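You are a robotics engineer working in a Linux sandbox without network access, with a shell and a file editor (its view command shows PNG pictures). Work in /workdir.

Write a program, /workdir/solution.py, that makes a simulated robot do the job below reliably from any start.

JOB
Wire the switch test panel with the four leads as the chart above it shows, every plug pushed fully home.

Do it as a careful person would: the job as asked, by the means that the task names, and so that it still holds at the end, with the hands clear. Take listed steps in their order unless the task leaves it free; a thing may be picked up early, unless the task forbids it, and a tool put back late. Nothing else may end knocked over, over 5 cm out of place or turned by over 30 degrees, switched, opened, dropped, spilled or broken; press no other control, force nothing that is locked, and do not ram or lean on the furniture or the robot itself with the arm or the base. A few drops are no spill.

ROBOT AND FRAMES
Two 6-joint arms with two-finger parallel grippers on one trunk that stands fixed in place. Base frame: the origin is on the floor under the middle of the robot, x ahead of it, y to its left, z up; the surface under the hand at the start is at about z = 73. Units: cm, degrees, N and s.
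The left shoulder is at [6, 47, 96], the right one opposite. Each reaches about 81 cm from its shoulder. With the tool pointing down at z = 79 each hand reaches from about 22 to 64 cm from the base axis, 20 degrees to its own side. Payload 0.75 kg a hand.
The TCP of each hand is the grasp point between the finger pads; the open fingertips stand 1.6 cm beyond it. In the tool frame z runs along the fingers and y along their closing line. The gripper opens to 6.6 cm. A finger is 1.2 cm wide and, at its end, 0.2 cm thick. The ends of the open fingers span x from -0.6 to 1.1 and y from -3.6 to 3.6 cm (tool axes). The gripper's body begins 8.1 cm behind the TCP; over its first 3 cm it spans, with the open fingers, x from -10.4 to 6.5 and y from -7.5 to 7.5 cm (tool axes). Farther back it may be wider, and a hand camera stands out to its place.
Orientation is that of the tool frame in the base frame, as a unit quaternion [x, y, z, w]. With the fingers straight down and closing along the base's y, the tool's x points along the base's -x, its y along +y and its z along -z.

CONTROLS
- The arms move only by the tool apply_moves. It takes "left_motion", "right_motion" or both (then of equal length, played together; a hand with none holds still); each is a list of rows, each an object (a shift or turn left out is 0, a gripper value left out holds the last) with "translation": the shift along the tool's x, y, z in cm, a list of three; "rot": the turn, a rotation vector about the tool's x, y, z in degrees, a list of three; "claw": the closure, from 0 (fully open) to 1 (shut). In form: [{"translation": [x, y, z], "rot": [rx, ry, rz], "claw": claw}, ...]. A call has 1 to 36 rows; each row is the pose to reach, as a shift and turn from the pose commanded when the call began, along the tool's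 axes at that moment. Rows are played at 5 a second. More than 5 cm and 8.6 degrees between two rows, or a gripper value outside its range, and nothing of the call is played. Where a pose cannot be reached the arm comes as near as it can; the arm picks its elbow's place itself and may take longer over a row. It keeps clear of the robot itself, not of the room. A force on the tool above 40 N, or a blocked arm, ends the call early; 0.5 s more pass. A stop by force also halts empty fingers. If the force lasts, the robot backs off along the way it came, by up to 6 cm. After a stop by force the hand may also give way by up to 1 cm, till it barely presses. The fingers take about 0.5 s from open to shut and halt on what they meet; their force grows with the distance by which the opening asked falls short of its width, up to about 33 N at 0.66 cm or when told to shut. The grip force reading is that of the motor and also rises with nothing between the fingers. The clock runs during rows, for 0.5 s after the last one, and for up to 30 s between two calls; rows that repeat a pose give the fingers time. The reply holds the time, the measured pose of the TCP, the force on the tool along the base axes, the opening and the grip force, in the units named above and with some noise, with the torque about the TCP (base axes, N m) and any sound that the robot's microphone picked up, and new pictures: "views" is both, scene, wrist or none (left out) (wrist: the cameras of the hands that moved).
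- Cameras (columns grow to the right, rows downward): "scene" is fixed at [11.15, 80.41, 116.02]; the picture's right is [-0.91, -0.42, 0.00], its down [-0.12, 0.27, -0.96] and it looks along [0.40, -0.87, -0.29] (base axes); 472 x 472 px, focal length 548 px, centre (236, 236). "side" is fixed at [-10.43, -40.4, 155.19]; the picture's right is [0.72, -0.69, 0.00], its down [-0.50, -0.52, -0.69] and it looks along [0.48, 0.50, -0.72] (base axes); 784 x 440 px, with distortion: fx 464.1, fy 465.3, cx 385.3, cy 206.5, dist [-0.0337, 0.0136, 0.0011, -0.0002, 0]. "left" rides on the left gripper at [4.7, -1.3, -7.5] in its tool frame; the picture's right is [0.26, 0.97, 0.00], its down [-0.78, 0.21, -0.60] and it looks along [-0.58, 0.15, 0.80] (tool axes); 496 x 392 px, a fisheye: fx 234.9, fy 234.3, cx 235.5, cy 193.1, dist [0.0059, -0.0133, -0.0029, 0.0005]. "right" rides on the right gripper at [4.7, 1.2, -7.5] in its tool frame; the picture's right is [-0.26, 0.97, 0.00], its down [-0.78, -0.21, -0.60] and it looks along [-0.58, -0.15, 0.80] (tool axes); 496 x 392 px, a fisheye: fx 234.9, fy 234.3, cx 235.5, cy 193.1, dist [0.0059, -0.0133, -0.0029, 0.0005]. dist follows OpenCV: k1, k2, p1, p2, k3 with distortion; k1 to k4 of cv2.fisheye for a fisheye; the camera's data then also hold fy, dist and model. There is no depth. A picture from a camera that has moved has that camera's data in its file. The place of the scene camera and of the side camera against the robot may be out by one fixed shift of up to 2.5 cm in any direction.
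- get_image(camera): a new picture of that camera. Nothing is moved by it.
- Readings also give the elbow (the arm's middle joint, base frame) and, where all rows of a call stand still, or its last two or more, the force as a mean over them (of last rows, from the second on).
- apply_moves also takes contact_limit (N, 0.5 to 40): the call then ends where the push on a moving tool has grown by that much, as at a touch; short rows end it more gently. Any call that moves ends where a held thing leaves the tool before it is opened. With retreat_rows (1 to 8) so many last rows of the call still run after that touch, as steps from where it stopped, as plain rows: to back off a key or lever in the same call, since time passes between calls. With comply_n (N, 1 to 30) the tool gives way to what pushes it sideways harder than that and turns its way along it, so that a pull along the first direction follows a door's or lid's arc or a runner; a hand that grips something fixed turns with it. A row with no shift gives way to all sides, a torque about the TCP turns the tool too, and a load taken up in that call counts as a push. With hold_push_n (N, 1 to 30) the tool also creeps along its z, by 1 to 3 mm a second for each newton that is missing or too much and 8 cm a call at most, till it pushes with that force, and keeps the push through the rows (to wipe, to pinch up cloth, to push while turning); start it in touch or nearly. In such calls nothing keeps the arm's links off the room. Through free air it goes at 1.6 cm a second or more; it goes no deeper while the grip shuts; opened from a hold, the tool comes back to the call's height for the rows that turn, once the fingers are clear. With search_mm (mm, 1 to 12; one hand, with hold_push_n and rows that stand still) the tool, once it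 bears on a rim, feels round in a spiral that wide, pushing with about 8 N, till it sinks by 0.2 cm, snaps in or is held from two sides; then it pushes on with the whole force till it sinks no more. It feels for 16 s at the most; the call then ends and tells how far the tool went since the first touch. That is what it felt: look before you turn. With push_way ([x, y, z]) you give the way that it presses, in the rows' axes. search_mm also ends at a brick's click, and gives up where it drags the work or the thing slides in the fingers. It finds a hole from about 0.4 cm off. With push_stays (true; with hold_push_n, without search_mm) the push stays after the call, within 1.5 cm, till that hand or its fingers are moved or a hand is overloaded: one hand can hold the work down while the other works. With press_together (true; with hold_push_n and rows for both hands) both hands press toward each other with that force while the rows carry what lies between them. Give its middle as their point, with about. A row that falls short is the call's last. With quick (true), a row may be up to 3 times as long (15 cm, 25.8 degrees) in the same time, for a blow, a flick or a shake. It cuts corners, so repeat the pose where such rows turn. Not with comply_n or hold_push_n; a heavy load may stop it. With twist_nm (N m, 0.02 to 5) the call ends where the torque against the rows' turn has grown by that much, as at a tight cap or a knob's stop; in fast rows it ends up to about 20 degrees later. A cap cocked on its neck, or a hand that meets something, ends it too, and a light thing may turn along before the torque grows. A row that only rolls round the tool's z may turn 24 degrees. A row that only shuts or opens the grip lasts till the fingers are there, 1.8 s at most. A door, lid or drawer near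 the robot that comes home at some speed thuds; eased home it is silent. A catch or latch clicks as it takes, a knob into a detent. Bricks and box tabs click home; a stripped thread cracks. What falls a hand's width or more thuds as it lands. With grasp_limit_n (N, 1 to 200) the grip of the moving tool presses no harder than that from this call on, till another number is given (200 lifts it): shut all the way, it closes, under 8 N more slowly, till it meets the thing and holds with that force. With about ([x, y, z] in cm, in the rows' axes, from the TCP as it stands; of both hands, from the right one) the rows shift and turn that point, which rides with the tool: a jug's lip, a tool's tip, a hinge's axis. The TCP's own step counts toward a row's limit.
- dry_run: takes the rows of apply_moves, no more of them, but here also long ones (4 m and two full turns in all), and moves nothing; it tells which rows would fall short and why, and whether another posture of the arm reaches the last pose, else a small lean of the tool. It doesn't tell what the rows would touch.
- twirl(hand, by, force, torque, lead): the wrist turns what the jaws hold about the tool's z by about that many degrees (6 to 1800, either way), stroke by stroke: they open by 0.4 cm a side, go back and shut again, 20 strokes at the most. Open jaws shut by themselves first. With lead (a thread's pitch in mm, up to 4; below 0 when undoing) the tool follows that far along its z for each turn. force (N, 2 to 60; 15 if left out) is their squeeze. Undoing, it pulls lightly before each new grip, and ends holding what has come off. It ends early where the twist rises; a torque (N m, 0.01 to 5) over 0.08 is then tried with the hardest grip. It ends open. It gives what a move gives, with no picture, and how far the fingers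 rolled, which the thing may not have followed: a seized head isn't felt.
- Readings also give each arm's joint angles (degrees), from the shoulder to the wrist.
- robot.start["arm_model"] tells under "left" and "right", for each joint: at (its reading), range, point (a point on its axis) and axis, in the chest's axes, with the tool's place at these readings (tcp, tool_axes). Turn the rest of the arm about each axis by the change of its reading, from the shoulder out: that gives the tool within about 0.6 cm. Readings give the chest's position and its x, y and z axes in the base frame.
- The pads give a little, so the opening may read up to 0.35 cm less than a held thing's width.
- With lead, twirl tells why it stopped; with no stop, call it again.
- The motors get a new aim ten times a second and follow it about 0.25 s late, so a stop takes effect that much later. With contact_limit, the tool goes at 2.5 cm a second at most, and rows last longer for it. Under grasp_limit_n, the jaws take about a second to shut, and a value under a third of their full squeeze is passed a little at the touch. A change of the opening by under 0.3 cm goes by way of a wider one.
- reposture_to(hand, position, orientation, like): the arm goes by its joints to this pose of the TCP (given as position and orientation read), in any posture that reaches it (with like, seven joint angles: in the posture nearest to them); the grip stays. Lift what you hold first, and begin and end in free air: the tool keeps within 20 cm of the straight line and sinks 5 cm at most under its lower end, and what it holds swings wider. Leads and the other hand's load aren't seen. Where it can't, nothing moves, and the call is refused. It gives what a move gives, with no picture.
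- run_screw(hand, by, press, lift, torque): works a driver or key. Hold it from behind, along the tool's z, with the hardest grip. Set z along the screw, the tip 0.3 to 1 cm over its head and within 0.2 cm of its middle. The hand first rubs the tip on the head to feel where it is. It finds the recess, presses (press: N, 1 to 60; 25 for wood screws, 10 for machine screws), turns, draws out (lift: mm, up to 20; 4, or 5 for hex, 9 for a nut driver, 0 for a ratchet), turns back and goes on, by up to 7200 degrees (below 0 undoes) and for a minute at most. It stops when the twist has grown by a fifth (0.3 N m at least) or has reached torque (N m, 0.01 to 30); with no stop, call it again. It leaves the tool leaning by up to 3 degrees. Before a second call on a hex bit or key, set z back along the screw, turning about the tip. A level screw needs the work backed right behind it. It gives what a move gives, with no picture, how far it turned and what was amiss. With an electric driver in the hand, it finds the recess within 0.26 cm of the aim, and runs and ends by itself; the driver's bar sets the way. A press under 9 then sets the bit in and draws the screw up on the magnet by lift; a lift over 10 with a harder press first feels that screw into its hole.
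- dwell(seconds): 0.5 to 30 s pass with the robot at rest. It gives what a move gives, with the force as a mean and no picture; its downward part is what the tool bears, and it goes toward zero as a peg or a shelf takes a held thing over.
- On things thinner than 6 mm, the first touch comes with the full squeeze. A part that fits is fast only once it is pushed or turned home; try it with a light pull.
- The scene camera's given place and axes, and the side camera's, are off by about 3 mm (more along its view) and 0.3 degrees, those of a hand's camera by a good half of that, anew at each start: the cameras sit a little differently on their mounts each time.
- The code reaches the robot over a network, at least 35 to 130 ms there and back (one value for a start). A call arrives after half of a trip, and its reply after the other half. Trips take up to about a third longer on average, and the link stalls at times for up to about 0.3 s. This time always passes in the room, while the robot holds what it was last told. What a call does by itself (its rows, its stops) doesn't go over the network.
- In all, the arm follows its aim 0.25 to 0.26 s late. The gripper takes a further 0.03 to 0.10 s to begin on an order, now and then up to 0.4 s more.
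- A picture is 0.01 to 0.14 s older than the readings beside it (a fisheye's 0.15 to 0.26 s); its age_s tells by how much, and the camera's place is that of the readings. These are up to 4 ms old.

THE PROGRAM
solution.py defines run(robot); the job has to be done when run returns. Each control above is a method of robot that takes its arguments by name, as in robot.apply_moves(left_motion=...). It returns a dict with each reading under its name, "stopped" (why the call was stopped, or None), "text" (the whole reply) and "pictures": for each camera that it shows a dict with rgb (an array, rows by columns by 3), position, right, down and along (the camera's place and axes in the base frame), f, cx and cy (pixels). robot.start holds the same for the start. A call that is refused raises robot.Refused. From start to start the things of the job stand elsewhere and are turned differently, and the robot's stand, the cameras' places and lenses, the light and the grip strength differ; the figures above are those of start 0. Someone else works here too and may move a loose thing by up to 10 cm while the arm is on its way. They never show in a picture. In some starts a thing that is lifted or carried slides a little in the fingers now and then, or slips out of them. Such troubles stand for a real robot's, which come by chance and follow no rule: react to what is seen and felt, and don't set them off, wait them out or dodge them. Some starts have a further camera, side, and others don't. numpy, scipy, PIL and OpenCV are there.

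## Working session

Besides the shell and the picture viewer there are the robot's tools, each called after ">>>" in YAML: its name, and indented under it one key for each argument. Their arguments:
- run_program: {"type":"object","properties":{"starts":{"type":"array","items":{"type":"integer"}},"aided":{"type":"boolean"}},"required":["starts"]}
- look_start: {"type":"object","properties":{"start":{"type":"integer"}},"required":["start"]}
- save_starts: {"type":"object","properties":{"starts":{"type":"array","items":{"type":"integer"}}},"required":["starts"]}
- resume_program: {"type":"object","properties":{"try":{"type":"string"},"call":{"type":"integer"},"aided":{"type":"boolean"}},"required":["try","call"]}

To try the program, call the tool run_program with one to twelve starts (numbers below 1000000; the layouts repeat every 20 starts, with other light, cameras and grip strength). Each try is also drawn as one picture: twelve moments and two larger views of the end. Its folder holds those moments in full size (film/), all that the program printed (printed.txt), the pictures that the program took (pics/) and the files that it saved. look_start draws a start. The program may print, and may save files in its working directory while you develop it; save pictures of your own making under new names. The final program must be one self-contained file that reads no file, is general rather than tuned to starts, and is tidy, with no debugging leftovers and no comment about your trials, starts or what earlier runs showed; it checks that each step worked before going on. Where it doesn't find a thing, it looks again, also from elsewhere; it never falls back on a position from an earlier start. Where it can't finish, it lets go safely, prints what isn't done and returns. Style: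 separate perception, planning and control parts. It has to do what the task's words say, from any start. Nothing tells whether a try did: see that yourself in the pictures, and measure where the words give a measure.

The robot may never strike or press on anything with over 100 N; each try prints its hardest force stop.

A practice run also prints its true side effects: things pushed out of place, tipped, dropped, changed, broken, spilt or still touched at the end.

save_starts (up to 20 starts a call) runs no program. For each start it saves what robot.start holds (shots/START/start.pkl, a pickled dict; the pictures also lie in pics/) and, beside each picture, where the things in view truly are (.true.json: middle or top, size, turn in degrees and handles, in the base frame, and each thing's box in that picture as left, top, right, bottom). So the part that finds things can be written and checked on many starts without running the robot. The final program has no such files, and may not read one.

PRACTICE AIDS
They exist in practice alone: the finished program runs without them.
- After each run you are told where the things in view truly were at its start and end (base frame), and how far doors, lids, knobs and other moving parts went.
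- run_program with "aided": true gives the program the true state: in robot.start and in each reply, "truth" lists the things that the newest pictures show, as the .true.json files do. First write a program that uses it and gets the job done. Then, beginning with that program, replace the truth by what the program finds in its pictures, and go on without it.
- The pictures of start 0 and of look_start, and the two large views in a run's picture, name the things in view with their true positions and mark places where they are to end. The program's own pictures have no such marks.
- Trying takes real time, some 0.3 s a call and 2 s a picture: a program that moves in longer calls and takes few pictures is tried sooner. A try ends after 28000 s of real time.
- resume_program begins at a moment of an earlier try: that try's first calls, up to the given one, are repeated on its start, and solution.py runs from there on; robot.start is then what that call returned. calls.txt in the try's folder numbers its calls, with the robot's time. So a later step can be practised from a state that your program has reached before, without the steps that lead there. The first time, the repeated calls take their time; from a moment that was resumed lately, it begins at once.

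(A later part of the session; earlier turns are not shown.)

```bash
cd /workdir; cat src/42_handling.py
```

```text
# ======================================================================================
# Control: taking, laying down and plugging in
# ======================================================================================

JOINT_STIFFNESS = np.array([130.0, 125.0, 220.0, 60.0, 120.0, 20.0])  # N m per radian
MOST_PUSH, MOST_PUSH_OUTSIDE, MOST_SIDE_PUSH, MOST_READ_FORCE = 19.0, 11.5, 6.0, 33.0
# Where the pin is tried against the socket's middle, one place after the other: (up, left).
PROBES = [(0.0, 0.0), (0.0, 0.0), (-0.22, 0.0), (0.22, 0.0), (0.0, 0.22), (0.0, -0.22), (-0.45, 0.0), (0.45, 0.0)]
PRESSING_HOLD = grip_pose(*PUSHING_GRIPS[0][:2]).inverse()


def follow_plug(view, colour, plug):
    """The plug's place from a new, nearer picture."""
    seen = fit_plug(view, view.maps[colour], plug.pose, plug.covariance + drift(0.07, 1.0))
    if fit_score(view, view.maps[colour], seen.pose) < 0.35:
        raise Setback(f"the {colour} plug is no longer where it was")
    return seen


def confirm_plug(views, colour, plug):
    """The plug's place from the survey and the last picture, unless that shows it to have been moved."""
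    view, image = views[-1], views[-1].maps[colour]
    plug = follow_plug(view, colour, joint_sighting(views, colour, plug.pose))
    fresh = plug_at(view, image, plug.middle)
    if fresh.score < fit_score(view, image, plug.pose) + 0.12:
        return plug
    if abs(wrap(fresh.yaw - plug.yaw)) > 15.0 or np.linalg.norm(fresh.middle - plug.middle) > 1.3:
        raise Setback(f"the {colour} plug has been moved")
    return fresh


def take(hand, move):
    """Pick a plug off the mat and lift it."""
    scene, grip, colour, plug = hand.scene, move.grip, move.colour, move.plug
    hand.plug = plug
    view = hand.travel(grip.on(plug).shifted(grip.rise), grip.hover, grip.opening)
    if view_weight(view, plug.pose) > 0.0 or not grip.by_cable:
        plug = confirm_plug(scene.views + [view], colour, plug)
    view = hand.slide(grip.on(plug).shifted(0.3 * grip.rise))
    plug = plug if grip.by_cable else follow_plug(view, colour, plug)
    hand.settle(grip.on(plug).shifted(0.3 * grip.rise), 0.15 * grip.opening - 0.1)
    view = hand.slide(grip.on(plug).shifted(0.2 * UP))
    # From so low down a cable may hide the plug.
    with contextlib.suppress(Setback):
        plug = plug if grip.by_cable else follow_plug(view, colour, plug)
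    hand.settle(grip.on(plug), 0.3)
    # A fingertip that drags on the mat stops the fingers, and the stop eases the hand off it.
    hand.check(hand.grip(0.0) or hand.grip(0.0))
    if not grip.by_cable and not GRIPPED[0] < hand.opening < GRIPPED[1] + 0.5 * grip.fouled:
        raise Setback(f"the fingers closed to {hand.opening:.1f} cm on the {colour} plug")
    tool = hand.pose()
    hold = grip.tool.inverse() if grip.by_cable else squared(tool.inverse() @ resting(plug.pose))
    tether = next((end.out(CABLE_ROOT) for end in scene.ends(colour, without=move.plug) if not grip.by_cable), None)
    hand.load = Load(colour, hold, hold, tether, scene.anchor(colour), grip.by_cable)
    hand.slide(tool.shifted((0.4 if grip.by_cable else 0.7) * grip.rise))


def squared(hold):
    """A plug's pose in the tool frame once the pads have closed on its flanks."""
    along = unit(hold.R[:, 0] * [1.0, 0.0, 1.0])
    left = np.array([0.0, np.sign(hold.R[1, 1]), 0.0])
    axes = np.column_stack([along, left, np.cross(along, left)])
    return Pose(hold.out(PLUG_MIDDLE) * [1.0, 0.0, 1.0] - axes @ PLUG_MIDDLE, axes)


def let_go(hand, opening=RELEASING):
    hand.grip(opening)
    hand.load = None


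def touching_mat(tool, hold):
    """The tool raised or lowered until the lowest corner of the plug or of the fingers is just off the mat."""
    corners = np.vstack([FINGER[0], hold.out(PLUG_BODY), hold.out(PLUG_PIN)])
    return tool.shifted((0.1 - tool.out(corners)[:, 2].min()) * UP)


def lay_down(hand, spot):
    tool, router = spot @ hand.load.taken.inverse(), hand.router(RELEASING, laden=False)
    ways = [router.model.line(q, tool.shifted((3.5 if hand.load.by_cable else 5.0) * UP)) for q in router.postures(tool, 2.0)]
    hand.carry(sorted((way[-1] for way in ways if way), key=lambda q: np.abs(q - hand.q).sum()))
    hand.slide(touching_mat(tool, hand.load.hold), look=False)
    let_go(hand)
    hand.slide(hand.pose().shifted(6.0 * UP), look=False)


def line_up(hand, home):
    """Creep the held plug along the axis of the pose `home` until a picture shows its pin right before the hole."""
    creep, fresh = Creep(hand), False
    for steps in range(14):
        tip = hand.held().out(PIN_TIP)
        gap, miss = -tip[0], np.linalg.norm((tip - home.p)[1:])
        if fresh and 0.1 < gap < 0.65 and miss < 0.08 + 0.01 * steps:
            break
        goal = max(gap - 0.35, min(gap - 0.05, 0.45), 0.3)
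        tool = home.shifted([-PIN_LENGTH - goal, 0.0, 0.0]) @ hand.load.hold.inverse()
        fresh = goal < 0.65
        hand.check(creep.step(hand.posture_for(tool, hand.load.hold.out(PIN_TIP)), **({"views": "wrist"} if fresh else {})))
        if fresh:
            hand.look()
    return creep


def push(hand, home, creep, patience):
    """Push the held plug along the axis of the pose `home`, in short steps.  True if it was heard to snap in.

    The joints are led by their friction and by the force that they are to give.  That grows while the plug
    lags; inside the hole it also keeps the hand on its line, for the plug would jam if it swung in the fingers.
    There the full force is kept up for `patience` more steps.
    """
    model, hold = hand.model(), hand.load.hold

    def tip():
        return (model.tool(hand.q) @ hold).out(PIN_TIP)

    def heard_snap():
        return "snap" in hand.reply["text"] and tip()[0] > 0.5

    start, first = model.tool(hand.q), tip()
    ahead = hand.posture_for(start.shifted([0.3, 0.0, 0.0]), np.zeros(3)) - hand.q
    lag = creep.lead(ahead) + ahead * (np.abs(ahead) <= creep.LEAST)
    force, steer, line, snapped, stuck = np.zeros(3), np.zeros(3), first, False, 0
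    for _ in range(50):
        depth = tip()[0]
        inside, stride = depth > 0.5, 0.25 if 0.3 < depth < 0.9 else 0.15
        q = model.nearest(start.shifted(np.r_[depth + stride, home.p[1:]] - first + steer), hand.q)
        if q is None or depth > PIN_LENGTH + 1.0 or stuck > patience * inside:
            break
        give = np.degrees(np.degrees(force @ model.slopes(hand.q, tip()) / 100.0) / JOINT_STIFFNESS)
        whole = hand.send([hand.kinematics.tool(q + lag + give)])
        if snapped:
            break
        snapped = heard_snap()
        strained = hand.force() > MOST_READ_FORCE
        if not whole or hand.opening < GRIPPED[0] or snapped and strained:
            break
        most = force[0] if strained else MOST_PUSH if inside else MOST_PUSH_OUTSIDE
        wanted = force[0] + np.clip((depth + stride - tip()[0]) / 0.08, -2.0, 2.0) * (1.0 if inside else 0.7)
        force[0], stuck = np.clip(wanted, 0.0, most), stuck + (wanted > most)
        if inside:
            off = (line - tip())[1:]
            force[1:] += np.clip((off - np.clip(off, -0.04, 0.04)) / 0.07, -1.5, 1.5)
            force[1:] = np.clip(force[1:], -MOST_SIDE_PUSH, MOST_SIDE_PUSH)
        else:
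            steer[1:] = np.clip(steer[1:] + 0.6 * (home.p - tip())[1:], -0.7, 0.7)
            line = tip()
    hand.relax()
    return snapped or heard_snap()


def press_home(hand, colour, socket, roll, gap):
    """With the open hand near a plug that stands `gap` out of its socket: take hold of it and push."""
    tool = at_socket(socket, roll, -gap) @ PRESSING_HOLD.inverse()
    hand.slide(tool)
    hand.settle(tool, 0.12)
    shut = hand.grip(0.0) or hand.grip(0.0)
    hand.load = Load(colour, PRESSING_HOLD, PRESSING_HOLD)
    hand.check(shut)
    return push(hand, hand.held(), Creep(hand), 3)


def leave(hand, socket, roll, home):
    """Let go of a plug in its socket and draw the hand away."""
    away = entry_poses(socket, roll)[2] @ hand.load.hold.inverse()
    (hand.scene.doubtful.discard if home else hand.scene.doubtful.add)(socket)
    let_go(hand)
    hand.slide(away, look=False)
    hand.scene.filled.add(socket)


def plug_in(hand, socket):
    """Carry the held plug to a socket, push it home and leave it there."""
    load = hand.load
    entries = socket_entries(hand.router(RELEASING, laden=False), load.hold, socket)
    entries.sort(key=lambda entry: entry[0] + np.abs(entry[2] - hand.q)[3:].sum() / 200.0)
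    roll = entries[hand.carry([q for _, _, q in entries])][1]
    hand.scene.served.add(socket)
    for rise, aside in PROBES:
        slip = load.taken.step_to(load.hold)
        if np.linalg.norm(slip[:3]) > 0.9 or abs(slip[4]) > 14.0:
            raise Setback(f"the {load.colour} plug has slid in the fingers")
        home = at_socket(socket, roll, 0.0, rise, aside)
        # A black plug is first shown to the camera against the bare panel under the socket.
        hand.slide(home @ Pose([-PIN_LENGTH - 1.4, 0.0, -0.8 * (load.colour == "black")]) @ load.hold.inverse())
        if push(hand, home, line_up(hand, home), 6):
            return leave(hand, socket, roll, True)
        hand.check(True)
        hand.look()
        if (gap := -hand.held().p[0]) < 0.55:
            let_go(hand)
            return leave(hand, socket, roll, press_home(hand, load.colour, socket, roll, max(gap, 0.0)))
    raise Setback(f"the {load.colour} plug didn't go in")


def push_again(hand, colour, socket, gap, entry):
    """Go to a plug that may not be home, and push it."""
    _, roll, q = entry
    hand.plug = None
    hand.travel(entry_poses(socket, roll)[2] @ PRESSING_HOLD.inverse(), q, RELEASING)
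    press_home(hand, colour, socket, roll, gap)
    leave(hand, socket, roll, True)


def withdraw(hand):
    """Get a hand out from between the plugs, by the first straight way that is open."""
    back = -hand.pose().R[:, 2] * [1.0, 1.0, 0.0]
    for shift in (5.0 * UP + 3.0 * back, 5.0 * UP, [-4.0, 0.0, 4.0], [-4.0, 0.0, 0.5]):
        path = hand.router(laden=False).close_way(hand.q, hand.pose().shifted(shift))
        if path is not None:
            return hand.follow(path, pace=2.0)
    return False


def put_back(hand, spot):
    """After a setback: lay what the hand still holds on the spot, or else on the mat below, and withdraw."""
    if hand.load is not None and hand.opening > 0.15:
        with contextlib.suppress(Setback):
            hand.slide(hand.pose().shifted([min(-4.0 - hand.held().out(PIN_TIP)[0], 0.0), 0.0, 0.0]), look=False)
            lay_down(hand, spot)
            return
    if hand.load is not None and hand.opening > 0.15 and hand.held().out(PIN_TIP)[0] < 0.0:
        path = hand.router(laden=False).close_way(hand.q, touching_mat(hand.pose(), hand.load.hold))
        if path is not None:
            hand.follow(path, pace=2.0)
    let_go(hand, max(hand.opening, RELEASING))
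    if hand.pose().p[2] < 10.0:
        withdraw(hand)
```

```bash
cd /workdir; cat src/50_job.py; cat tmp/hook.py
```

```text
# ======================================================================================
# The job
# ======================================================================================

# Places of the left hand, mirrored for the right one, as (x, y, z, yaw, tilt).
FIRST_LOOKS = [(30.0, 16.0, 97.0, 0.0, 28.0), (28.0, 8.0, 99.0, 0.0, 24.0), (28.0, 24.0, 97.0, -15.0, 28.0),
               (32.0, 14.0, 101.0, 15.0, 20.0)]  # base frame
ASIDE = (27.0, 36.0, 99.0, 0.0, 10.0)  # base frame
POSTS = [(-24.0, 9.0, 20.0, 0.0, 18.0), (-25.0, 17.0, 18.0, 0.0, -10.0), (-20.0, 27.0, 22.0, 0.0, 24.0)]  # panel frame
MORE_POSTS = [(-19.0, 3.0, 15.0, -15.0, 25.0), (-17.0, 19.0, 16.0, 0.0, 8.0), (-18.0, 33.0, 18.0, 0.0, 10.0)]  # panel frame
MOST_ROUNDS, MOST_IDLE_ROUNDS, MOST_PUSHES = 80, 3, 4


def place_for(side, place):
    x, y, z, yaw, tilt = place
    way = 1.0 if side == "left" else -1.0
    return Pose([x, way * y, z], tool_axes(way * yaw, tilt))


class Job:
    def __init__(self, robot):
        self.scene, self.history, self.pushed_again = Scene(), [], []
        self.hands = {side: Hand(robot, side, self.scene) for side in SIDES}
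        left, right = self.hands.values()
        left.partner, right.partner = right, left

    def find_panel(self):
        """Let each hand look until it sees the panel, and start the calibration from that."""
        fixes = {}
        for side, hand in self.hands.items():
            for place in FIRST_LOOKS:
                path = hand.kinematics.line(hand.q, place_for(side, place))
                if path is None or not hand.follow(path, opening=FULL_OPENING, views="wrist"):
                    continue
                view = hand.picture()
                hand.mount, _ = fit_mount([hand.first_view, view], hand.mount, FULL_OPENING)
                mask_own_hand(view, hand.mount, FULL_OPENING)
                if fix := search_panel(view):
                    fixes[side] = fix
                    break
            else:
                raise Setback(f"the {side} hand's camera can't find the panel")
        calibration = Calibration({side: hand.kinematics for side, hand in self.hands.items()},
                                  {side: hand.mount for side, hand in self.hands.items()},
                                  self.hands["left"].view.reported @ fixes["left"].pose.inverse())
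        for side, hand in self.hands.items():
            hand.calibration = calibration
            calibration.update(side, hand.q, fixes[side])
        self.scene.views = [hand.look() for hand in self.hands.values()]

    def visit(self, hand, tool, look=True):
        """Send an empty hand to a pose; if there is no way, it draws back and tries once more."""
        for _ in range(2):
            try:
                view = hand.travel(tool, opening=FULL_OPENING, look=look)
                self.scene.views += [view] * look
                return
            except Setback:
                withdraw(hand)

    def step_aside(self, hand):
        tool = hand.model().base @ place_for(hand.side, ASIDE)
        if np.linalg.norm(hand.pose().p - tool.p) > 4.0:
            self.visit(hand, tool, look=False)

    def look_from(self, posts):
        """Each hand in turn visits those of the posts that it can reach."""
        for hand in sorted(self.hands.values(), key=lambda hand: hand.pose().p[2]):
            for post in posts:
                tool = place_for(hand.side, post)
                if hand.router(FULL_OPENING).can_stand(tool):
                    self.visit(hand, tool)
            self.step_aside(hand)

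    def read_scene(self):
        """Work out from the pictures which sockets are filled and where the other plugs lie.  True if all add up."""
        scene = self.scene
        scene.wiring = scene.wiring or read_chart(scene.views)
        if scene.wiring is None:
            return False
        sure, scene.proud = True, {}
        for colour in COLOURS:
            for socket in scene.served.intersection(scene.wiring[colour]):
                seen, gap = seated_plug(scene.views, colour, socket) or (None, 0.0)
                sure &= seen is not None and not 0.3 < seen < 0.8
                if seen is not None:
                    (scene.filled.add if seen > 0.55 else scene.filled.discard)(socket)
                if socket in scene.filled and (gap > 0.45 or socket in scene.doubtful):
                    scene.proud[socket] = max(gap, 0.0)
                    sure &= gap < 0.45
            count = len(scene.free_sockets(colour))
            scene.loose[colour] = locate_plugs(scene.views, colour, count, scene.loose[colour])
            sure &= sum(plug.score > 0.6 for plug in scene.loose[colour]) == count
        scene.crossings = [(upper, lower, point) for upper, lower, point in locate_crossings(scene.views)
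                           if scene.passes(upper, point) and scene.passes(lower, point)]
        return sure

    def survey(self, thorough):
        """Bring the scene up to date, looking from more places if something is in doubt."""
        self.look_from(POSTS)
        if thorough or not self.read_scene():
            self.look_from(MORE_POSTS)
            self.read_scene()
        if self.scene.wiring is None:
            raise Setback("the chart can't be read")

    def planner(self):
        return Planner({side: hand.model() for side, hand in self.hands.items()}, self.scene, self.history)

    def make(self, move):
        scene, hand = self.scene, self.hands[move.grip.side]
        self.history.append(move)
        scene.jostled = set(scene.filled)
        try:
            take(hand, move)
            if move.socket is None:
                lay_down(hand, move.spot)
            else:
                plug_in(hand, move.socket)
            move.worked = True
        except SETBACKS as setback:
            print(f"Trying again: {setback}.")
            put_back(hand, flat(move.plug.pose))
        scene.loose[move.colour] = []

    def seat(self, socket):
        """Push a plug that may not be home, with the arm that reaches it best."""
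        scene = self.scene
        colour = next(colour for colour in COLOURS if socket in scene.wiring[colour])
        self.pushed_again.append(socket)
        scene.filled.discard(socket)
        scene.jostled.discard(socket)
        planner = self.planner()
        options = [(entry, hand) for side, hand in self.hands.items()
                   for entry in planner.entries_with(side, PRESSING_HOLD.inverse(), socket)]
        if options:
            entry, hand = min(options, key=lambda option: option[0][0])
            try:
                self.step_aside(hand.partner)
                push_again(hand, colour, socket, scene.proud.get(socket, 0.0), entry)
            except SETBACKS as setback:
                print(f"Trying again: {setback}.")
                scene.jostled.add(socket)
                let_go(hand, max(hand.opening, RELEASING))
                withdraw(hand)
        scene.filled.add(socket)

    def advance(self, thorough):
        """Look, and do the next thing that is needed.  False if there was nothing that could be done.

        A tug can draw a plug out by less than the cameras show, so in the end the jostled ones get another push.
        """
        scene = self.scene
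        if self.history:
            scene.views = []
        self.survey(thorough)
        due = scene.jostled.union(scene.proud) if len(scene.filled) == len(SOCKETS) else scene.proud
        if sockets := [socket for socket in sorted(due) if self.pushed_again.count(socket) < MOST_PUSHES]:
            for socket in sockets:
                self.seat(socket)
        elif move := self.planner().next_move():
            self.make(move)
        return bool(sockets or move)

    def do(self):
        self.find_panel()
        idle = 0
        for _ in range(MOST_ROUNDS):
            try:
                idle = 0 if self.advance(thorough=idle > 0) else idle + 1
                if idle and len(self.scene.filled) == len(SOCKETS):
                    return
            except SETBACKS as setback:
                print(f"Trying again: {setback}.")
                idle += 1
            if idle >= MOST_IDLE_ROUNDS:
                raise Setback("no way was found to the remaining plugs")
        raise Setback("too many tries were needed")

    def clear_hands(self):
        for hand in self.hands.values():
            if hand.calibration is not None:
                with contextlib.suppress(*SETBACKS):
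                    if hand.load is not None:
                        put_back(hand, flat(hand.held()))
                    self.step_aside(hand)

    def unfinished(self):
        scene = self.scene
        if not scene.wiring:
            return ["no lead is plugged in"]
        return ([f"{len(scene.free_sockets(colour))} {colour} plug(s) not plugged in" for colour in COLOURS if scene.free_sockets(colour)]
                + [f"the plug in socket {socket + 1} from the left may not be fully home" for socket in scene.proud])


def run(robot):
    job = Job(robot)
    try:
        job.do()
    except SETBACKS as setback:
        print(f"Stopped: {setback}.")
    job.clear_hands()
    print("Not done: " + "; ".join(job.unfinished()) if job.unfinished() else "All four leads are plugged in as the chart shows.")


# ---------------- development logging ----------------
import pickle,time,traceback,os
np.set_printoptions(precision=2,suppress=True,linewidth=200)
LOG=[]; NOTES=open('notes.txt','w'); TAG=['start']; JOB=[]; T0=time.time()
def note(*a): print('[%d]'%(len(LOG)),*a,file=NOTES,flush=True)
def rv(R): return Rotation.from_matrix(R).as_rotvec(degrees=True)
class Spy:
    def __init__(s,robot): s._r=robot; s.start=robot.start; s.Refused=robot.Refused
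    def apply_moves(s,**kw):
        r=s._r.apply_moves(**kw); side='left' if 'left_motion' in kw else 'right'
        LOG.append(dict(tag=TAG[0],side=side,truth=r.get('truth'),F=r[side+'_wrist_force'],w=r[side+'_width'],n=len(LOG)+1))
        extra=[l for l in r['text'].split('\n') if not l.startswith(('left_','right_','chest','clock','left joints','right joints','stops so far'))]
        if extra: note('   !',extra)
        return r
    def __getattr__(s,name): return getattr(s._r,name)
def wrapm(owner,name,before=None,after=None):
    f=owner[name] if isinstance(owner,dict) else getattr(owner,name)
    def g(*a,**k):
        if before: before(*a,**k)
        r=f(*a,**k)
        if after: after(r,*a,**k)
        return r
    if isinstance(owner,dict): owner[name]=g
    else: setattr(owner,name,g)
def tr(h,colour):
    T=Pose([round(h.calibration.state[0]/5)*5,round((h.calibration.state[1]-2)/5)*5+2,73])
    return [(T.into(t['centre']).round(2).tolist(),round(wrap(t['yaw']+90)),t['tilt']) for t in h.reply.get('truth') or [] if t['name']==colour+' plug']
CUR=[None]
def looked(v,h):
    P=lambda p:None if p is None else (p.p.copy(),p.R.copy())
    LOG[-1].update(pic=h.reply['pictures'][h.side],pose=P(v.pose),mount=P(h.mount),mat=h.mat,hold=P(h.load and h.load.hold),taken=P(h.load and h.load.taken),fix=(h.fix.dots,h.fix.lines,h.fix.score),colour=CUR[0],filled=set(h.scene.filled),partner=h.partner.balls(),q=h.q.copy(),state=h.calibration.state.copy())
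    if not h.fix.good() and TAG[0]!='take': note('   poor fix',TAG[0],h.fix.dots,h.fix.lines,round(h.fix.score))
    if h.load is not None:
        B=h.held(); t=min(tr(h,CUR[0]),key=lambda t:np.linalg.norm(t[0]-B.p),default=None)
        note('   inhand',h.load.taken.step_to(h.load.hold)[[0,2,4]],'tip',B.out([1.4,0,0]),*(['true-mid',t[0]-B.out([-1.4,0,0]),t[1:]] if t else []))
wrapm(Hand,'look',after=looked)
def settag(t): return lambda *a,**k: TAG.__setitem__(0,t)
G=globals()
SNAP=[]
def scene_note(r,j,*a,**k):
    s=j.scene
    note('SCENE t=%d sim=%d'%(time.time()-T0,max(h.reply['clock'] for h in j.hands.values())),len(s.views),'views',sorted(s.filled),s.proud or '',' '.join(c+':'+' '.join('(%.1f,%.1f,%.1f,%.0f|%.2f)'%(*p.middle,p.yaw,p.score) for p in ps) for c,ps in s.loose.items() if ps))
    cr={}
    for t,u,p in s.crossings: cr.setdefault(t[::2]+'/'+u[::2],[]).append('(%.0f,%.0f)'%tuple(p[:2]))
    if cr: note('   CROSS',' '.join(k+''.join(v) for k,v in cr.items()))
    LOG[-1].update(scene=dict(wiring=s.wiring,filled=set(s.filled),loose={c:[(p.pose.p,p.pose.R,p.covariance,p.score) for p in ps] for c,ps in s.loose.items()},nviews=len(s.views),models={k:(lambda m:(m.base.p,m.base.R,m.offsets,m.tip.p,m.tip.R))(h.model()) for k,h in j.hands.items()}))
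    if j.hands['left'].reply['clock']>SIMLIMIT: raise RuntimeError('time limit')
wrapm(Job,'survey',settag('survey'),scene_note)
def planned(m,p):
    if m is None: return note('MOVE none')
    CUR[0]=m.colour; z=m.grip.tool.R[:,2]
    note('MOVE t=%d'%(time.time()-T0),m.colour,m.plug.middle[:2],round(m.plug.yaw),m.grip.side,'tilt',round(np.degrees(np.arctan2(z[0],-z[2]))),'rev' if m.grip.tool.R[1,1]<0 else '','open',m.grip.opening,'FOULED'*int(m.grip.fouled),'CABLE'*m.grip.by_cable,'UNCOVER'*m.uncovers,'cost %.1f'%m.cost,'->',m.socket if m.spot is None else (m.spot.out(PLUG_MIDDLE)[:2],round(yaw_of(m.spot.R[:,0]))))
wrapm(Planner,'next_move',after=planned)
wrapm(G,'take',settag('take'),lambda r,h,m: note('  took',h.opening,m.grip.tool.inverse().step_to(h.load.taken)[[0,2,4]]))
wrapm(G,'follow_plug',after=lambda r,v,c,p: note('   plug',r.middle,round(r.yaw,1),round(r.score,2),round(fit_score(v,v.maps[c],r.pose),2)))
wrapm(G,'lay_down',settag('lay'))
wrapm(G,'plug_in',settag('in'))
wrapm(G,'push_again',lambda *a: (note('AGAIN',a[1:4]),CUR.__setitem__(0,a[1]),settag('again')()))
wrapm(G,'press_home',lambda *a: (note('  PRESS',a[1:]),TRACE.clear()))
TRACE=[]
def sent(r,h,*a,**k):
    if 'out of reach' in h.reply['text']: note('   short',r,h.lag())
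    LOG[-1].update(tool=(h.tool.p,h.tool.R),cmd=(h.command.p,h.command.R))
    if getattr(h,'load',None) is not None and TAG[0] in('in','again'): TRACE.append(h.held().out(PIN_TIP))
wrapm(Arm,'send',after=sent)
def trace(name,home):
    note('   '+name,' '.join('%.2f/%.2f/%.2f'%(t[0],*(t-home.p)[1:]) for t in TRACE).replace('0.','.')); TRACE.clear()
wrapm(G,'line_up',lambda *a: TRACE.__delitem__(slice(0,-1)),lambda r,h,home: trace('lined',home))
wrapm(G,'push',after=lambda r,h,home,c,p: (trace('pushed',home),note('  PUSH',r,'roll',rv(home.R)[0].round(),'q',h.q.round())))
wrapm(G,'put_back',lambda *a: (note('SETBACK',sys.exc_info()[1],'' if sys.exc_info()[0] is Setback else traceback.format_exc()),settag('recover')()))
wrapm(G,'withdraw',lambda *a: note('  withdraw',sys.exc_info()[1]))
import sys
SIMLIMIT=2600
_run=run
def run(robot):
    try: _run(Spy(robot))
    except Exception: note(traceback.format_exc()); print(traceback.format_exc()[-400:])
    finally: note('END t=%d'%(time.time()-T0)); pickle.dump(LOG,open('log.pkl','wb'))
```

```bash
cd /workdir; cat src/10_geometry.py src/11_model.py src/20_panel.py
```

```text
"""Wire the two-way switch test panel as its chart shows.

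Units are cm, degrees and N.  The parts, in order: geometry, perception, planning, control, the job.
"""
import contextlib
import copy
import itertools
from dataclasses import dataclass

import cv2
import numpy as np
from scipy import ndimage
from scipy.spatial import ConvexHull, cKDTree
from scipy.spatial.transform import Rotation

# ======================================================================================
# Geometry
# ======================================================================================

SIDES = ("left", "right")
UP = np.array([0.0, 0.0, 1.0])


def turn(axes, angles):
    return Rotation.from_euler(axes, angles, degrees=True).as_matrix()


def about_z(angle):
    c, s = np.cos(np.radians(angle)), np.sin(np.radians(angle))
    return np.array([[c, -s, 0.0], [s, c, 0.0], [0.0, 0.0, 1.0]])


def about_y(angle):
    c, s = np.cos(np.radians(angle)), np.sin(np.radians(angle))
    return np.array([[c, 0.0, s], [0.0, 1.0, 0.0], [-s, 0.0, c]])


def unit(v):
    return v / np.linalg.norm(v, axis=-1, keepdims=True)


def heading(yaw):
    return np.stack([np.cos(np.radians(yaw)), np.sin(np.radians(yaw)), np.zeros_like(yaw)], axis=-1)


def yaw_of(v):
    return np.degrees(np.arctan2(np.asarray(v)[..., 1], np.asarray(v)[..., 0]))


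def wrap(angle):
    return (angle + 180.0) % 360.0 - 180.0


def tool_axes(yaw, tilt, roll=0.0):
    """Fingers down, closing across the heading `yaw`, their tips swung forward by `tilt`."""
    return turn("ZXY", [yaw, roll, -tilt]) @ np.diag([-1.0, 1.0, -1.0])


class Pose:
    """A rigid placement: origin p, and axes as the columns of R."""

    def __init__(self, p=(0.0, 0.0, 0.0), R=None):
        self.p = np.array(p, float)
        self.R = np.eye(3) if R is None else np.array(R, float)

    def __matmul__(self, other):
        return Pose(self.p + self.R @ other.p, self.R @ other.R)

    def inverse(self):
        return Pose(-self.R.T @ self.p, self.R.T)

    def out(self, points):
        return np.asarray(points, float) @ self.R.T + self.p

    def into(self, points):
        return (np.asarray(points, float) - self.p) @ self.R

    def shifted(self, shift):
        return Pose(self.p + shift, self.R)

    def nudged(self, step):
        """Shifted by step[:3] and turned by the rotation vector step[3:], both in its own axes."""
        return self @ Pose(step[:3], Rotation.from_rotvec(step[3:], degrees=True).as_matrix())

    def step_to(self, other):
        return np.r_[self.into(other.p), Rotation.from_matrix(self.R.T @ other.R).as_rotvec(degrees=True)]

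    def toward(self, other, share):
        return self.nudged(self.step_to(other) * share)


class View:
    """One picture with its lens; `pose` places the camera, `reported` is where the robot says it is."""

    def __init__(self, picture):
        self.rgb = picture["rgb"]
        axes = np.column_stack([picture["right"], picture["down"], picture["along"]])
        self.reported = Pose(picture["position"], Rotation.from_matrix(axes).as_matrix())
        self.pose = self.reported
        self.focal = np.array([picture["f"], picture.get("fy", picture["f"])])
        self.centre = np.array([picture["cx"], picture["cy"]])
        self.lens = np.asarray(picture["dist"], float)
        self.image = self.rgb.astype(np.float32)
        self.tone = np.log(self.image.mean(axis=2) + 8.0)
        self.warmth = cv2.GaussianBlur(np.log((self.image[..., 0] + 8.0) / (self.image[..., 2] + 8.0)), (0, 0), 0.7)
        self.clear = np.ones(self.tone.shape, np.float32)
        self.maps, self.plugs = {}, {}

    def _stretch(self, angle):
        return 1.0 + angle ** 2 * np.polyval(self.lens[::-1], angle ** 2)

    def pixels(self, points, pose=None):
        q = (pose or self.pose).into(points)
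        radius = np.hypot(q[..., 0], q[..., 1]) + 1e-9
        angle = np.minimum(np.arctan2(radius, q[..., 2]), 1.6)
        return q[..., :2] * (angle * self._stretch(angle) / radius)[..., None] * self.focal + self.centre

    def rays(self, pixels):
        x = (np.asarray(pixels, float) - self.centre) / self.focal
        radius = np.linalg.norm(x, axis=-1) + 1e-9
        angle = radius
        for _ in range(4):
            angle = radius / self._stretch(angle)
        q = np.concatenate([x * (np.sin(angle) / radius)[..., None], np.cos(angle)[..., None]], axis=-1)
        return q @ self.pose.R.T

    def on_level(self, pixels, z):
        rays = self.rays(pixels)
        return self.pose.p + rays * ((z - self.pose.p[2]) / rays[..., 2])[..., None]


def sample(image, pixels):
    """The image's values at an array of (column, row) places; 0 outside it."""
    flat = np.asarray(pixels, np.float32).reshape(-1, 2)
    rows = len(flat) // 1024 + 1
    table = np.resize(flat, (rows * 1024, 2)).reshape(rows, 1024, 2)
    values = cv2.remap(image, table, None, cv2.INTER_LINEAR, borderMode=cv2.BORDER_CONSTANT)
    return values.reshape((-1,) + image.shape[2:])[:len(flat)].reshape(np.shape(pixels)[:-1] + image.shape[2:])


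def climb(score, start, steps, rounds=4, span=2):
    """Maximise score(rows of parameters) on grids that close in on the best place."""
    best, steps = np.array(start, float), np.array(steps, float)
    grid = np.array(list(itertools.product(range(-span, span + 1), repeat=len(best))), float)
    for _ in range(rounds):
        trials = best + grid * steps
        values = score(trials)
        best, steps = trials[np.argmax(values)], steps / 2.0
    return best, float(values.max())


# ======================================================================================
# Shapes of the things.  Panel frame: origin at the middle of the face's foot, x into the
# panel, y to the left, z up from the bench.
# ======================================================================================

SOCKET_Y = np.array([25.0, 15.5, 10.0, 4.5, -4.5, -10.0, -15.5, -25.0])
SOCKET_Z = 5.0
SOCKETS = np.array([[0.0, y, SOCKET_Z] for y in SOCKET_Y])
CHART_DOTS = SOCKETS + [9.0, 0.0, 20.5]
DOTS = np.vstack([SOCKETS, CHART_DOTS])
DOT_RADIUS = 0.8
FRAME_SIDES = [(29.2, 20.8), (18.46, 1.52), (-1.54, -18.46), (-20.8, -29.2)]
FRAME_FOOT, FRAME_HEAD = 0.86, 16.49
FACE_FOOT = np.array([(0.0, y, 0.22) for y in np.arange(-28.5, 29.0, 1.5)])
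BENCH_Z = 73.0

# Two convex pieces of one finger in the tool frame, y counted outward from its pad.
FINGER = [np.array([(-0.3, 0, 1.6), (0.85, 0, 1.6), (0.85, 0.2, 1.6), (-0.3, 0.2, 1.6), (1.3, 0.3, -4.6),
                    (-1.2, 0.1, -4.6), (1.7, 2.7, -3.4), (-1.2, 2.7, -3.4)]),
          np.array([(1.3, 0.3, -4.6), (-1.2, 0.1, -4.6), (1.7, 2.9, -3.1), (1.7, 3.5, -4.0), (-1.2, 3.5, -4.0),
                    (1.6, 0.8, -8.0), (-1.2, 0.2, -8.0), (1.6, 3.3, -8.0), (-1.0, 3.3, -8.0)])]
# The outline of a fingertip as its hand's camera sees it: outer edge, the end, inner edge.
FINGERTIP = np.array([(1.19, 1.17, -0.4), (0.85, 0.06, 1.6), (-0.22, 0.06, 1.6), (-0.5, 0.07, -0.4)])


# Plug frame: origin at the middle of the body's front, x along the pin.
COLOURS = ("red", "yellow", "blue", "black")
PLUG_HALF, PLUG_LENGTH, PIN_LENGTH, NECK_LENGTH = 0.645, 3.2, 1.4, 1.0


def lathe(*sections):
    """Corners of a convex solid along x; each section is (x, half width, corner radius)."""
    angles = np.radians([quarter + within for quarter in (0, 90, 180, 270) for within in (1, 45, 89)])
    around = np.column_stack([np.cos(angles), np.sin(angles)])
    return np.vstack([np.column_stack([np.full(len(angles), x), np.sign(around) * (half - radius) + radius * around])
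                      for x, half, radius in sections])


PLUG_BODY = lathe((0.0, PLUG_HALF - 0.145, 0.225), (-0.145, PLUG_HALF, 0.37),
                  (0.145 - PLUG_LENGTH, PLUG_HALF, 0.37), (-PLUG_LENGTH, PLUG_HALF - 0.145, 0.225))
PLUG_NECK = lathe((-PLUG_LENGTH, 0.475, 0.475), (-PLUG_LENGTH - NECK_LENGTH, 0.275, 0.275))
PLUG_PIN = lathe((0.0, 0.22, 0.22), (PIN_LENGTH, 0.22, 0.22))
PLUG_TAIL = lathe((-PLUG_LENGTH - NECK_LENGTH + 0.15, 0.3, 0.3), (-PLUG_LENGTH - NECK_LENGTH - 1.5, 0.4, 0.4))
PLUG_MIDDLE = np.array([-PLUG_LENGTH / 2.0, 0.0, 0.0])
PIN_TIP = np.array([PIN_LENGTH, 0.0, 0.0])
CABLE_ROOT = np.array([-PLUG_LENGTH - NECK_LENGTH, 0.0, 0.0])


def frame_points():
    """Points on the outlines printed round the four fields of the face, and the lines' directions."""
    points, along = [], []
    for left, right in FRAME_SIDES:
        for y in (left, right):
            for z in np.arange(FRAME_FOOT + 0.9, FRAME_HEAD - 0.8, 1.0):
                points.append((0.0, y, z))
                along.append((0.0, 0.0, 1.0))
        for z in (FRAME_FOOT, FRAME_HEAD):
            for y in np.arange(right + 1.0, left - 0.9, 1.25):
                points.append((0.0, y, z))
                along.append((0.0, 1.0, 0.0))
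    return np.array(points), np.array(along)


FRAME_POINTS, FRAME_ALONG = frame_points()


# ======================================================================================
# Perception: where a hand's camera is against the panel
# ======================================================================================

LENS_FIELD = 245.0


def fill_hull(mask, view, corners, pose, value):
    """Paint the outline of a convex solid; its edges are traced because the lens bends them."""
    share = np.linspace(0.0, 1.0, 7)[:, None]
    for a, b, c in ConvexHull(corners).simplices:
        rim = np.vstack([corners[i] + share * (corners[j] - corners[i]) for i, j in ((a, b), (b, c), (c, a))])
        cv2.fillPoly(mask, [np.round(view.pixels(rim, pose)).astype(np.int32)], value)


def mask_own_hand(view, mount, opening, margin=4, fingers=(1.0, -1.0)):
    """Mark as not clear what the hand's own fingers and body and the lens's rim hide."""
    rows, columns = np.indices(view.tone.shape)
    pixels = np.stack([columns, rows], axis=-1)
    clear = np.linalg.norm(pixels - np.array(view.tone.shape[::-1]) / 2.0, axis=-1) < LENS_FIELD
    clear = (clear & (view.rays(pixels) @ view.pose.R @ mount.R[2] > 0.03)).astype(np.uint8)
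    for piece, way in itertools.product(FINGER, fingers):
        fill_hull(clear, view, (piece + [0.0, opening / 2.0, 0.0]) * [1.0, way, 1.0], mount, 0)
    view.clear = cv2.erode(clear, cv2.getStructuringElement(cv2.MORPH_ELLIPSE, (2 * margin + 1,) * 2))
    view.clear = view.clear.astype(np.float32)


def mask_balls(view, balls):
    """Mark as not clear what balls (x, y, z, radius) hide."""
    for (column, row), ball in zip(view.pixels(balls[:, :3]), balls):
        radius = 1.2 * view.focal[0] * ball[3] / np.linalg.norm(ball[:3] - view.pose.p)
        cv2.circle(view.clear, (round(column), round(row)), round(radius), 0.0, -1)


def mask_plug(view, plug):
    """Mark as not clear what a plug hides, with a margin."""
    for solid in (PLUG_BODY, PLUG_PIN, PLUG_TAIL):
        middle = solid.mean(axis=0)
        fill_hull(view.clear, view, plug.out(solid + 0.25 * unit(solid - middle)), view.pose, 0.0)


def fit_mount(views, mount, opening):
    """Shift a hand camera's mount so that the open fingertips fall on their outlines in the pictures."""
    share = np.linspace(0.15, 0.85, 8)[:, None]
    edge = np.vstack([a + share * (b - a) for a, b in zip(FINGERTIP, FINGERTIP[1:])])
    points, normals = [], []
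    for way in (1.0, -1.0):
        points.append((edge + [0.0, opening / 2.0, 0.0]) * [1.0, way, 1.0])
        pixels = views[0].pixels(points[-1], mount).reshape(3, -1, 2)
        normal = np.repeat(unit(pixels[:, -1] - pixels[:, 0])[:, ::-1] * [1.0, -1.0], len(share), axis=0)
        outward = pixels.reshape(-1, 2) - pixels.mean(axis=(0, 1))
        normals.append(normal * np.sign((normal * outward).sum(axis=1))[:, None])
    points, normals = np.vstack(points), np.vstack(normals)

    def contrast(shifts):
        pixels = views[0].pixels(points - shifts[:, None], mount)
        steps = [sample(view.tone, pixels + normals) - sample(view.tone, pixels - normals) for view in views]
        return np.tanh(np.array(steps) / 0.6).mean(axis=(0, 2)) - 0.05 * (shifts ** 2).sum(axis=1)

    rough, _ = climb(contrast, np.zeros(3), [0.08] * 3, rounds=1, span=7)
    shift, strength = climb(contrast, rough, [0.05] * 3, rounds=3)
    return mount.shifted(shift), strength


def peak_offset(before, at, after):
    """Where the parabola through three equally spaced values has its top, from the middle one."""
    return np.clip(0.5 * (before - after) / np.minimum(before - 2.0 * at + after, -1e-9), -0.5, 0.5)


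def ink_of(view):
    return np.log(view.image.min(axis=2) + 12.0)


def masked_match(image, clear, pattern):
    """For each place of a pattern on an image: their correlation where the image is clear, and the contrast."""
    image = image - image.mean()

    def total(values, kernel):
        return cv2.matchTemplate(values * clear, kernel, cv2.TM_CCORR)

    count = total(1.0, pattern ** 0) + 1e-3
    image_mean, pattern_mean = total(image, pattern ** 0) / count, total(1.0, pattern) / count
    shared = total(image, pattern) / count - image_mean * pattern_mean
    image_spread = np.maximum(total(image ** 2, pattern ** 0) / count - image_mean ** 2, 1e-3)
    pattern_spread = np.maximum(total(1.0, pattern ** 2) / count - pattern_mean ** 2, 1e-2)
    return shared / np.sqrt(image_spread * pattern_spread), shared / pattern_spread


def match_dots(view, pose, reach, taken):
    """Sockets and chart dots within `reach` of where `pose` puts them: (indices, pixels, shares seen, number missed)."""
    cell, half = 0.08, 14
    span = half + int(reach / cell) + 1
    down, across = np.mgrid[-span:span + 1, -span:span + 1] * cell
    patch = np.stack([0.0 * down, -across, -down], axis=-1)
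    core = (slice(span - half, span + half + 1),) * 2
    disc = np.hypot(down[core], across[core]) < DOT_RADIUS
    rim = (np.abs(np.hypot(down[core], across[core]) - DOT_RADIUS) < 0.15).astype(np.float32)
    stem = (np.abs(across[core]) < 0.2) & (down[core] > 0.0)
    ink = ink_of(view)
    found, missed = [], 0
    for index, dot in enumerate(DOTS):
        places = view.pixels(dot + patch, pose)
        clear = sample(view.clear, places)
        share = cv2.matchTemplate(clear, rim / rim.sum(), cv2.TM_CCORR)
        if index in taken or share.max() < 0.4:
            continue
        blur = max(1.0, np.linalg.norm(dot - pose.p) / view.focal[0] / cell)
        pattern = cv2.GaussianBlur(1.0 - (disc | stem & (index >= len(SOCKETS))).astype(np.float32), (0, 0), blur)
        score, contrast = masked_match(sample(ink, places), clear, pattern)
        row, column = np.unravel_index(np.argmax(score * (share > 0.25) * (contrast > 0.3)), score.shape)
        inside = 0 < min(row, column) and max(row, column) < len(score) - 1
        if inside and share[row, column] > 0.4 and score[row, column] > 0.95 - 0.15 * share[row, column]:
            y = column + peak_offset(*score[row, column - 1:column + 2]) - (span - half)
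            z = row + peak_offset(*score[row - 1:row + 2, column]) - (span - half)
            found.append((index, *view.pixels(dot - [0.0, y * cell, z * cell], pose), share[row, column]))
        else:
            missed += share[span - half, span - half] > 0.97
    found = np.reshape(found, (-1, 4))
    return found[:, 0].astype(int), found[:, 1:3], found[:, 3], missed


def cross_sections(view, pose, points, along, reach):
    """Strips of pixels across lines through the points: (their middles, normals, offsets, pixels, where clear)."""
    middle = view.pixels(points, pose)
    along = view.pixels(points + 0.45 * along, pose) - middle
    normal = unit(along + 1e-9)[:, ::-1] * [1.0, -1.0]
    steps = np.arange(-reach - 2.5, reach + 2.6, 0.5)
    strip = (middle[:, None, None] + steps[:, None, None] * normal[:, None, None]
             + np.linspace(-1.0, 1.0, 7)[:, None] * along[:, None, None])
    clear = sample(view.clear, strip).min(axis=2) > 0.99
    return middle, normal, steps[5:-5], strip, clear[:, :-10] & clear[:, 10:]


def peaks(strength, valid, steps, least):
    """The best valid peak of each row of `strength`, near ones preferred: (rows that have one, its offsets)."""
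    best = 1 + np.argmax((strength * valid / (1.0 + 0.3 * (steps / steps[-1]) ** 2))[:, 1:-1], axis=1)
    rows = np.arange(len(best))
    before, at, after = (strength[rows, best + k] for k in (-1, 0, 1))
    good = valid[rows, best] & (at > least) & (at >= before) & (at >= after)
    return rows[good], (steps[best] + 0.5 * peak_offset(before, at, after))[good]


def match_lines(view, pose, reach):
    """Thin dark lines within `reach` pixels of the printed outlines: (points, pixels, normals, number sought)."""
    middle, normal, steps, strip, clear = cross_sections(view, pose, FRAME_POINTS, FRAME_ALONG, reach)
    tone, warmth = sample(view.tone, strip).mean(axis=2), sample(view.warmth, strip).mean(axis=2)
    depth = (tone[:, :-10] + tone[:, 10:]) / 2.0 - tone[:, 5:-5]
    on_face = clear & (np.abs(warmth[:, :-10] - warmth[:, 10:]) < 0.14)
    rows, offsets = peaks(depth, on_face & (np.abs(tone[:, :-10] - tone[:, 10:]) < 0.1 + depth) & (depth < 0.7), steps, 0.035)
    return FRAME_POINTS[rows], middle[rows] + offsets[:, None] * normal[rows], normal[rows], int(on_face[:, len(steps) // 2].sum())


def match_foot(view, pose, reach):
    """Where the face meets the mat, within `reach` pixels of where it should: (points, pixels, normals)."""
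    middle, normal, steps, strip, clear = cross_sections(view, pose, FACE_FOOT, np.array([0.0, 1.0, 0.0]), reach)
    upward = np.sign(((view.pixels(FACE_FOOT + UP, pose) - middle) * normal).sum(axis=1))[:, None]
    warmth = np.median(sample(view.warmth, strip), axis=2) * upward
    rise = warmth[:, 10:] - warmth[:, :-10]
    rows, offsets = peaks(warmth[:, 7:-3] - warmth[:, 3:-7], clear & (rise > 0.22) & (rise < 0.6), steps, 0.08)
    return FACE_FOOT[rows], middle[rows] + offsets[:, None] * normal[rows], normal[rows]


def spread(cm, degrees):
    return np.diag(np.repeat([cm, degrees], 3) ** 2.0)


@dataclass
class Fix:
    """A camera's pose in the panel frame, with how well the picture bears it out."""
    pose: Pose
    covariance: np.ndarray
    dots: int = 0
    lines: int = 0
    score: float = 0.0

    def good(self):
        return self.score > 4.0 and (self.dots >= 1 or self.lines >= 10)

    def doubt_at(self, point):
        """How far a point of the panel frame may be from where this pose puts it (one sigma)."""
        lever = np.radians(np.cross(np.eye(3), self.pose.into(point)))
        effect = np.vstack([np.eye(3), lever])
        return float(np.sqrt(np.trace(effect.T @ self.covariance @ effect)))


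def pixel_errors(view, guess, step, points, pixels):
    """How far points fall from their pixels for the pose guess.nudged(step), and the slopes of that."""
    errors = np.array([view.pixels(points, guess.nudged(step + 1e-3 * e)) - pixels
                       for e in np.vstack([np.zeros(6), np.eye(6)])])
    return errors[0], np.moveaxis(errors[1:] - errors[0], 0, -1) / 1e-3


def agreed_step(view, guess, prior, reach, taken):
    """The correction of a rough camera pose that most of the dots found near their places agree on."""
    dots, pixels, _, _ = match_dots(view, guess, reach, taken)
    error, slope = pixel_errors(view, guess, np.zeros(6), DOTS[dots], pixels)
    best, least = np.zeros(6), 3.0 * len(dots)
    for count in (1, 2, 3):
        for some in itertools.combinations(range(len(dots)), count):
            rows = slope[list(some)].reshape(-1, 6)
            step = -np.linalg.solve(rows.T @ rows + prior, rows.T @ error[list(some)].ravel())
            cost = np.minimum(((error + slope @ step) ** 2).sum(axis=1) / 3.0, 3.0).sum() + 0.3 * step @ prior @ step
            if cost < least:
                best, least = step, cost
    return best


def fit_camera(view, guess, covariance, taken=()):
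    """Refine a guessed camera pose, known to within `covariance`, on the dots and the outlines."""
    prior = np.linalg.inv(covariance)
    doubt = Fix(guess, covariance).doubt_at([0.0, guess.p[1], SOCKET_Z])
    step = agreed_step(view, guess, prior, np.clip(1.5 * doubt, 0.8, 2.4), taken)
    for dot_reach, line_reach, foot_reach in ((1.3, 10, 24), (0.9, 7, 8), (0.6, 4, 4), (0.4, 2, 2)):
        pose = guess.nudged(step)
        dots, dot_pixels, shares, missed = match_dots(view, pose, dot_reach, taken)
        *lines, sought = match_lines(view, pose, line_reach)
        points, pixels, normals = (np.vstack(parts) for parts in zip(lines, match_foot(view, pose, foot_reach)))
        trust = np.where(np.arange(len(points)) < len(lines[0]), 1.0, 0.1 * foot_reach)
        points, pixels = np.vstack([DOTS[dots], points]), np.vstack([dot_pixels, pixels])
        tolerance, count = line_reach / 5.0, len(dots)
        for _ in range(5):
            error, slope = pixel_errors(view, guess, step, points, pixels)
            dot_error, line_error = np.linalg.norm(error[:count], axis=1), (error[count:] * normals).sum(axis=1)
            slope = np.vstack([slope[:count].reshape(-1, 6), np.einsum("nij,ni->nj", slope[count:], normals)])
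            weight = np.r_[np.repeat(4.0 * shares ** 2 / (1.0 + (dot_error / (2.0 * tolerance)) ** 2), 2),
                           trust / (1.0 + (line_error / tolerance) ** 2) ** 1.5] / (0.25 + tolerance) ** 2
            information = slope.T @ (weight[:, None] * slope) + prior
            pull = slope.T @ (weight * np.r_[error[:count].ravel(), line_error]) + prior @ step
            step = step - np.linalg.solve(information, pull)
    hit_dots, hit_lines = int((dot_error < 1.2).sum()), int((np.abs(line_error[:len(lines[0])]) < 0.7).sum())
    score = 3.0 * hit_dots - 1.5 * (missed + count - hit_dots) + hit_lines - 0.4 * sought
    return Fix(guess.nudged(step), np.linalg.inv(information), hit_dots, hit_lines, score)


def dark_spots(view, most=40):
    """Pixels of small round spots that are darker than all round them."""
    ink = ink_of(view)
    best = np.zeros(ink.shape, np.float32)
    for radius in (4, 6, 9):
        smooth = cv2.GaussianBlur(ink, (0, 0), radius / 3.0)
        ring = np.zeros((2 * radius + 5,) * 2, np.uint8)
        cv2.circle(ring, (radius + 2,) * 2, radius + 2, 1)
        best = np.maximum(best, cv2.erode(smooth, ring) - smooth)
    best = cv2.GaussianBlur(best, (0, 0), 1.0) * view.clear
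    rows, columns = np.nonzero((best == ndimage.maximum_filter(best, 9)) & (best > 0.2))
    order = np.argsort(-best[rows, columns])[:most]
    return np.column_stack([columns, rows])[order].astype(float)


def search_panel(view):
    """Find the panel with no guess of its place: each pair of spots is tried as each pair of sockets."""
    spots = dark_spots(view)
    view.pose = view.reported
    ground = view.on_level(spots, BENCH_Z + SOCKET_Z) - view.pose.p
    falling = np.nonzero(view.rays(spots)[:, 2] < -0.1)[0]
    guesses = []
    for a, b in itertools.permutations(falling, 2):
        row = ground[a] - ground[b]
        yaw = yaw_of(row) - 90.0
        if abs(yaw) > 40.0:
            continue
        for i, j in itertools.combinations(range(len(SOCKETS)), 2):
            scale = (SOCKET_Y[i] - SOCKET_Y[j]) / np.linalg.norm(row)
            if 0.8 < scale < 1.25 and 1 < j - i < 5:
                axes = turn("z", yaw)
                pose = Pose(view.pose.p + scale * ground[a] - axes @ SOCKETS[i], axes).inverse() @ view.pose
                gap = np.linalg.norm(view.pixels(DOTS, pose)[:, None] - spots, axis=-1).min(axis=1)
                guesses.append((np.exp(-(gap / np.repeat([4.0, 12.0], len(SOCKETS))) ** 2).sum(), pose))
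    tried, best = [], None
    for _, pose in sorted(guesses, key=lambda guess: -guess[0]):
        if len(tried) < 6 and all(np.linalg.norm(pose.p - other.p) > 3.0 for other in tried):
            tried.append(pose)
            fix = fit_camera(view, pose, spread(2.0, 5.0))
            best = fix if best is None or fix.score > best.score else best
    return best if best is not None and best.dots >= 5 and best.score > 25.0 else None
```

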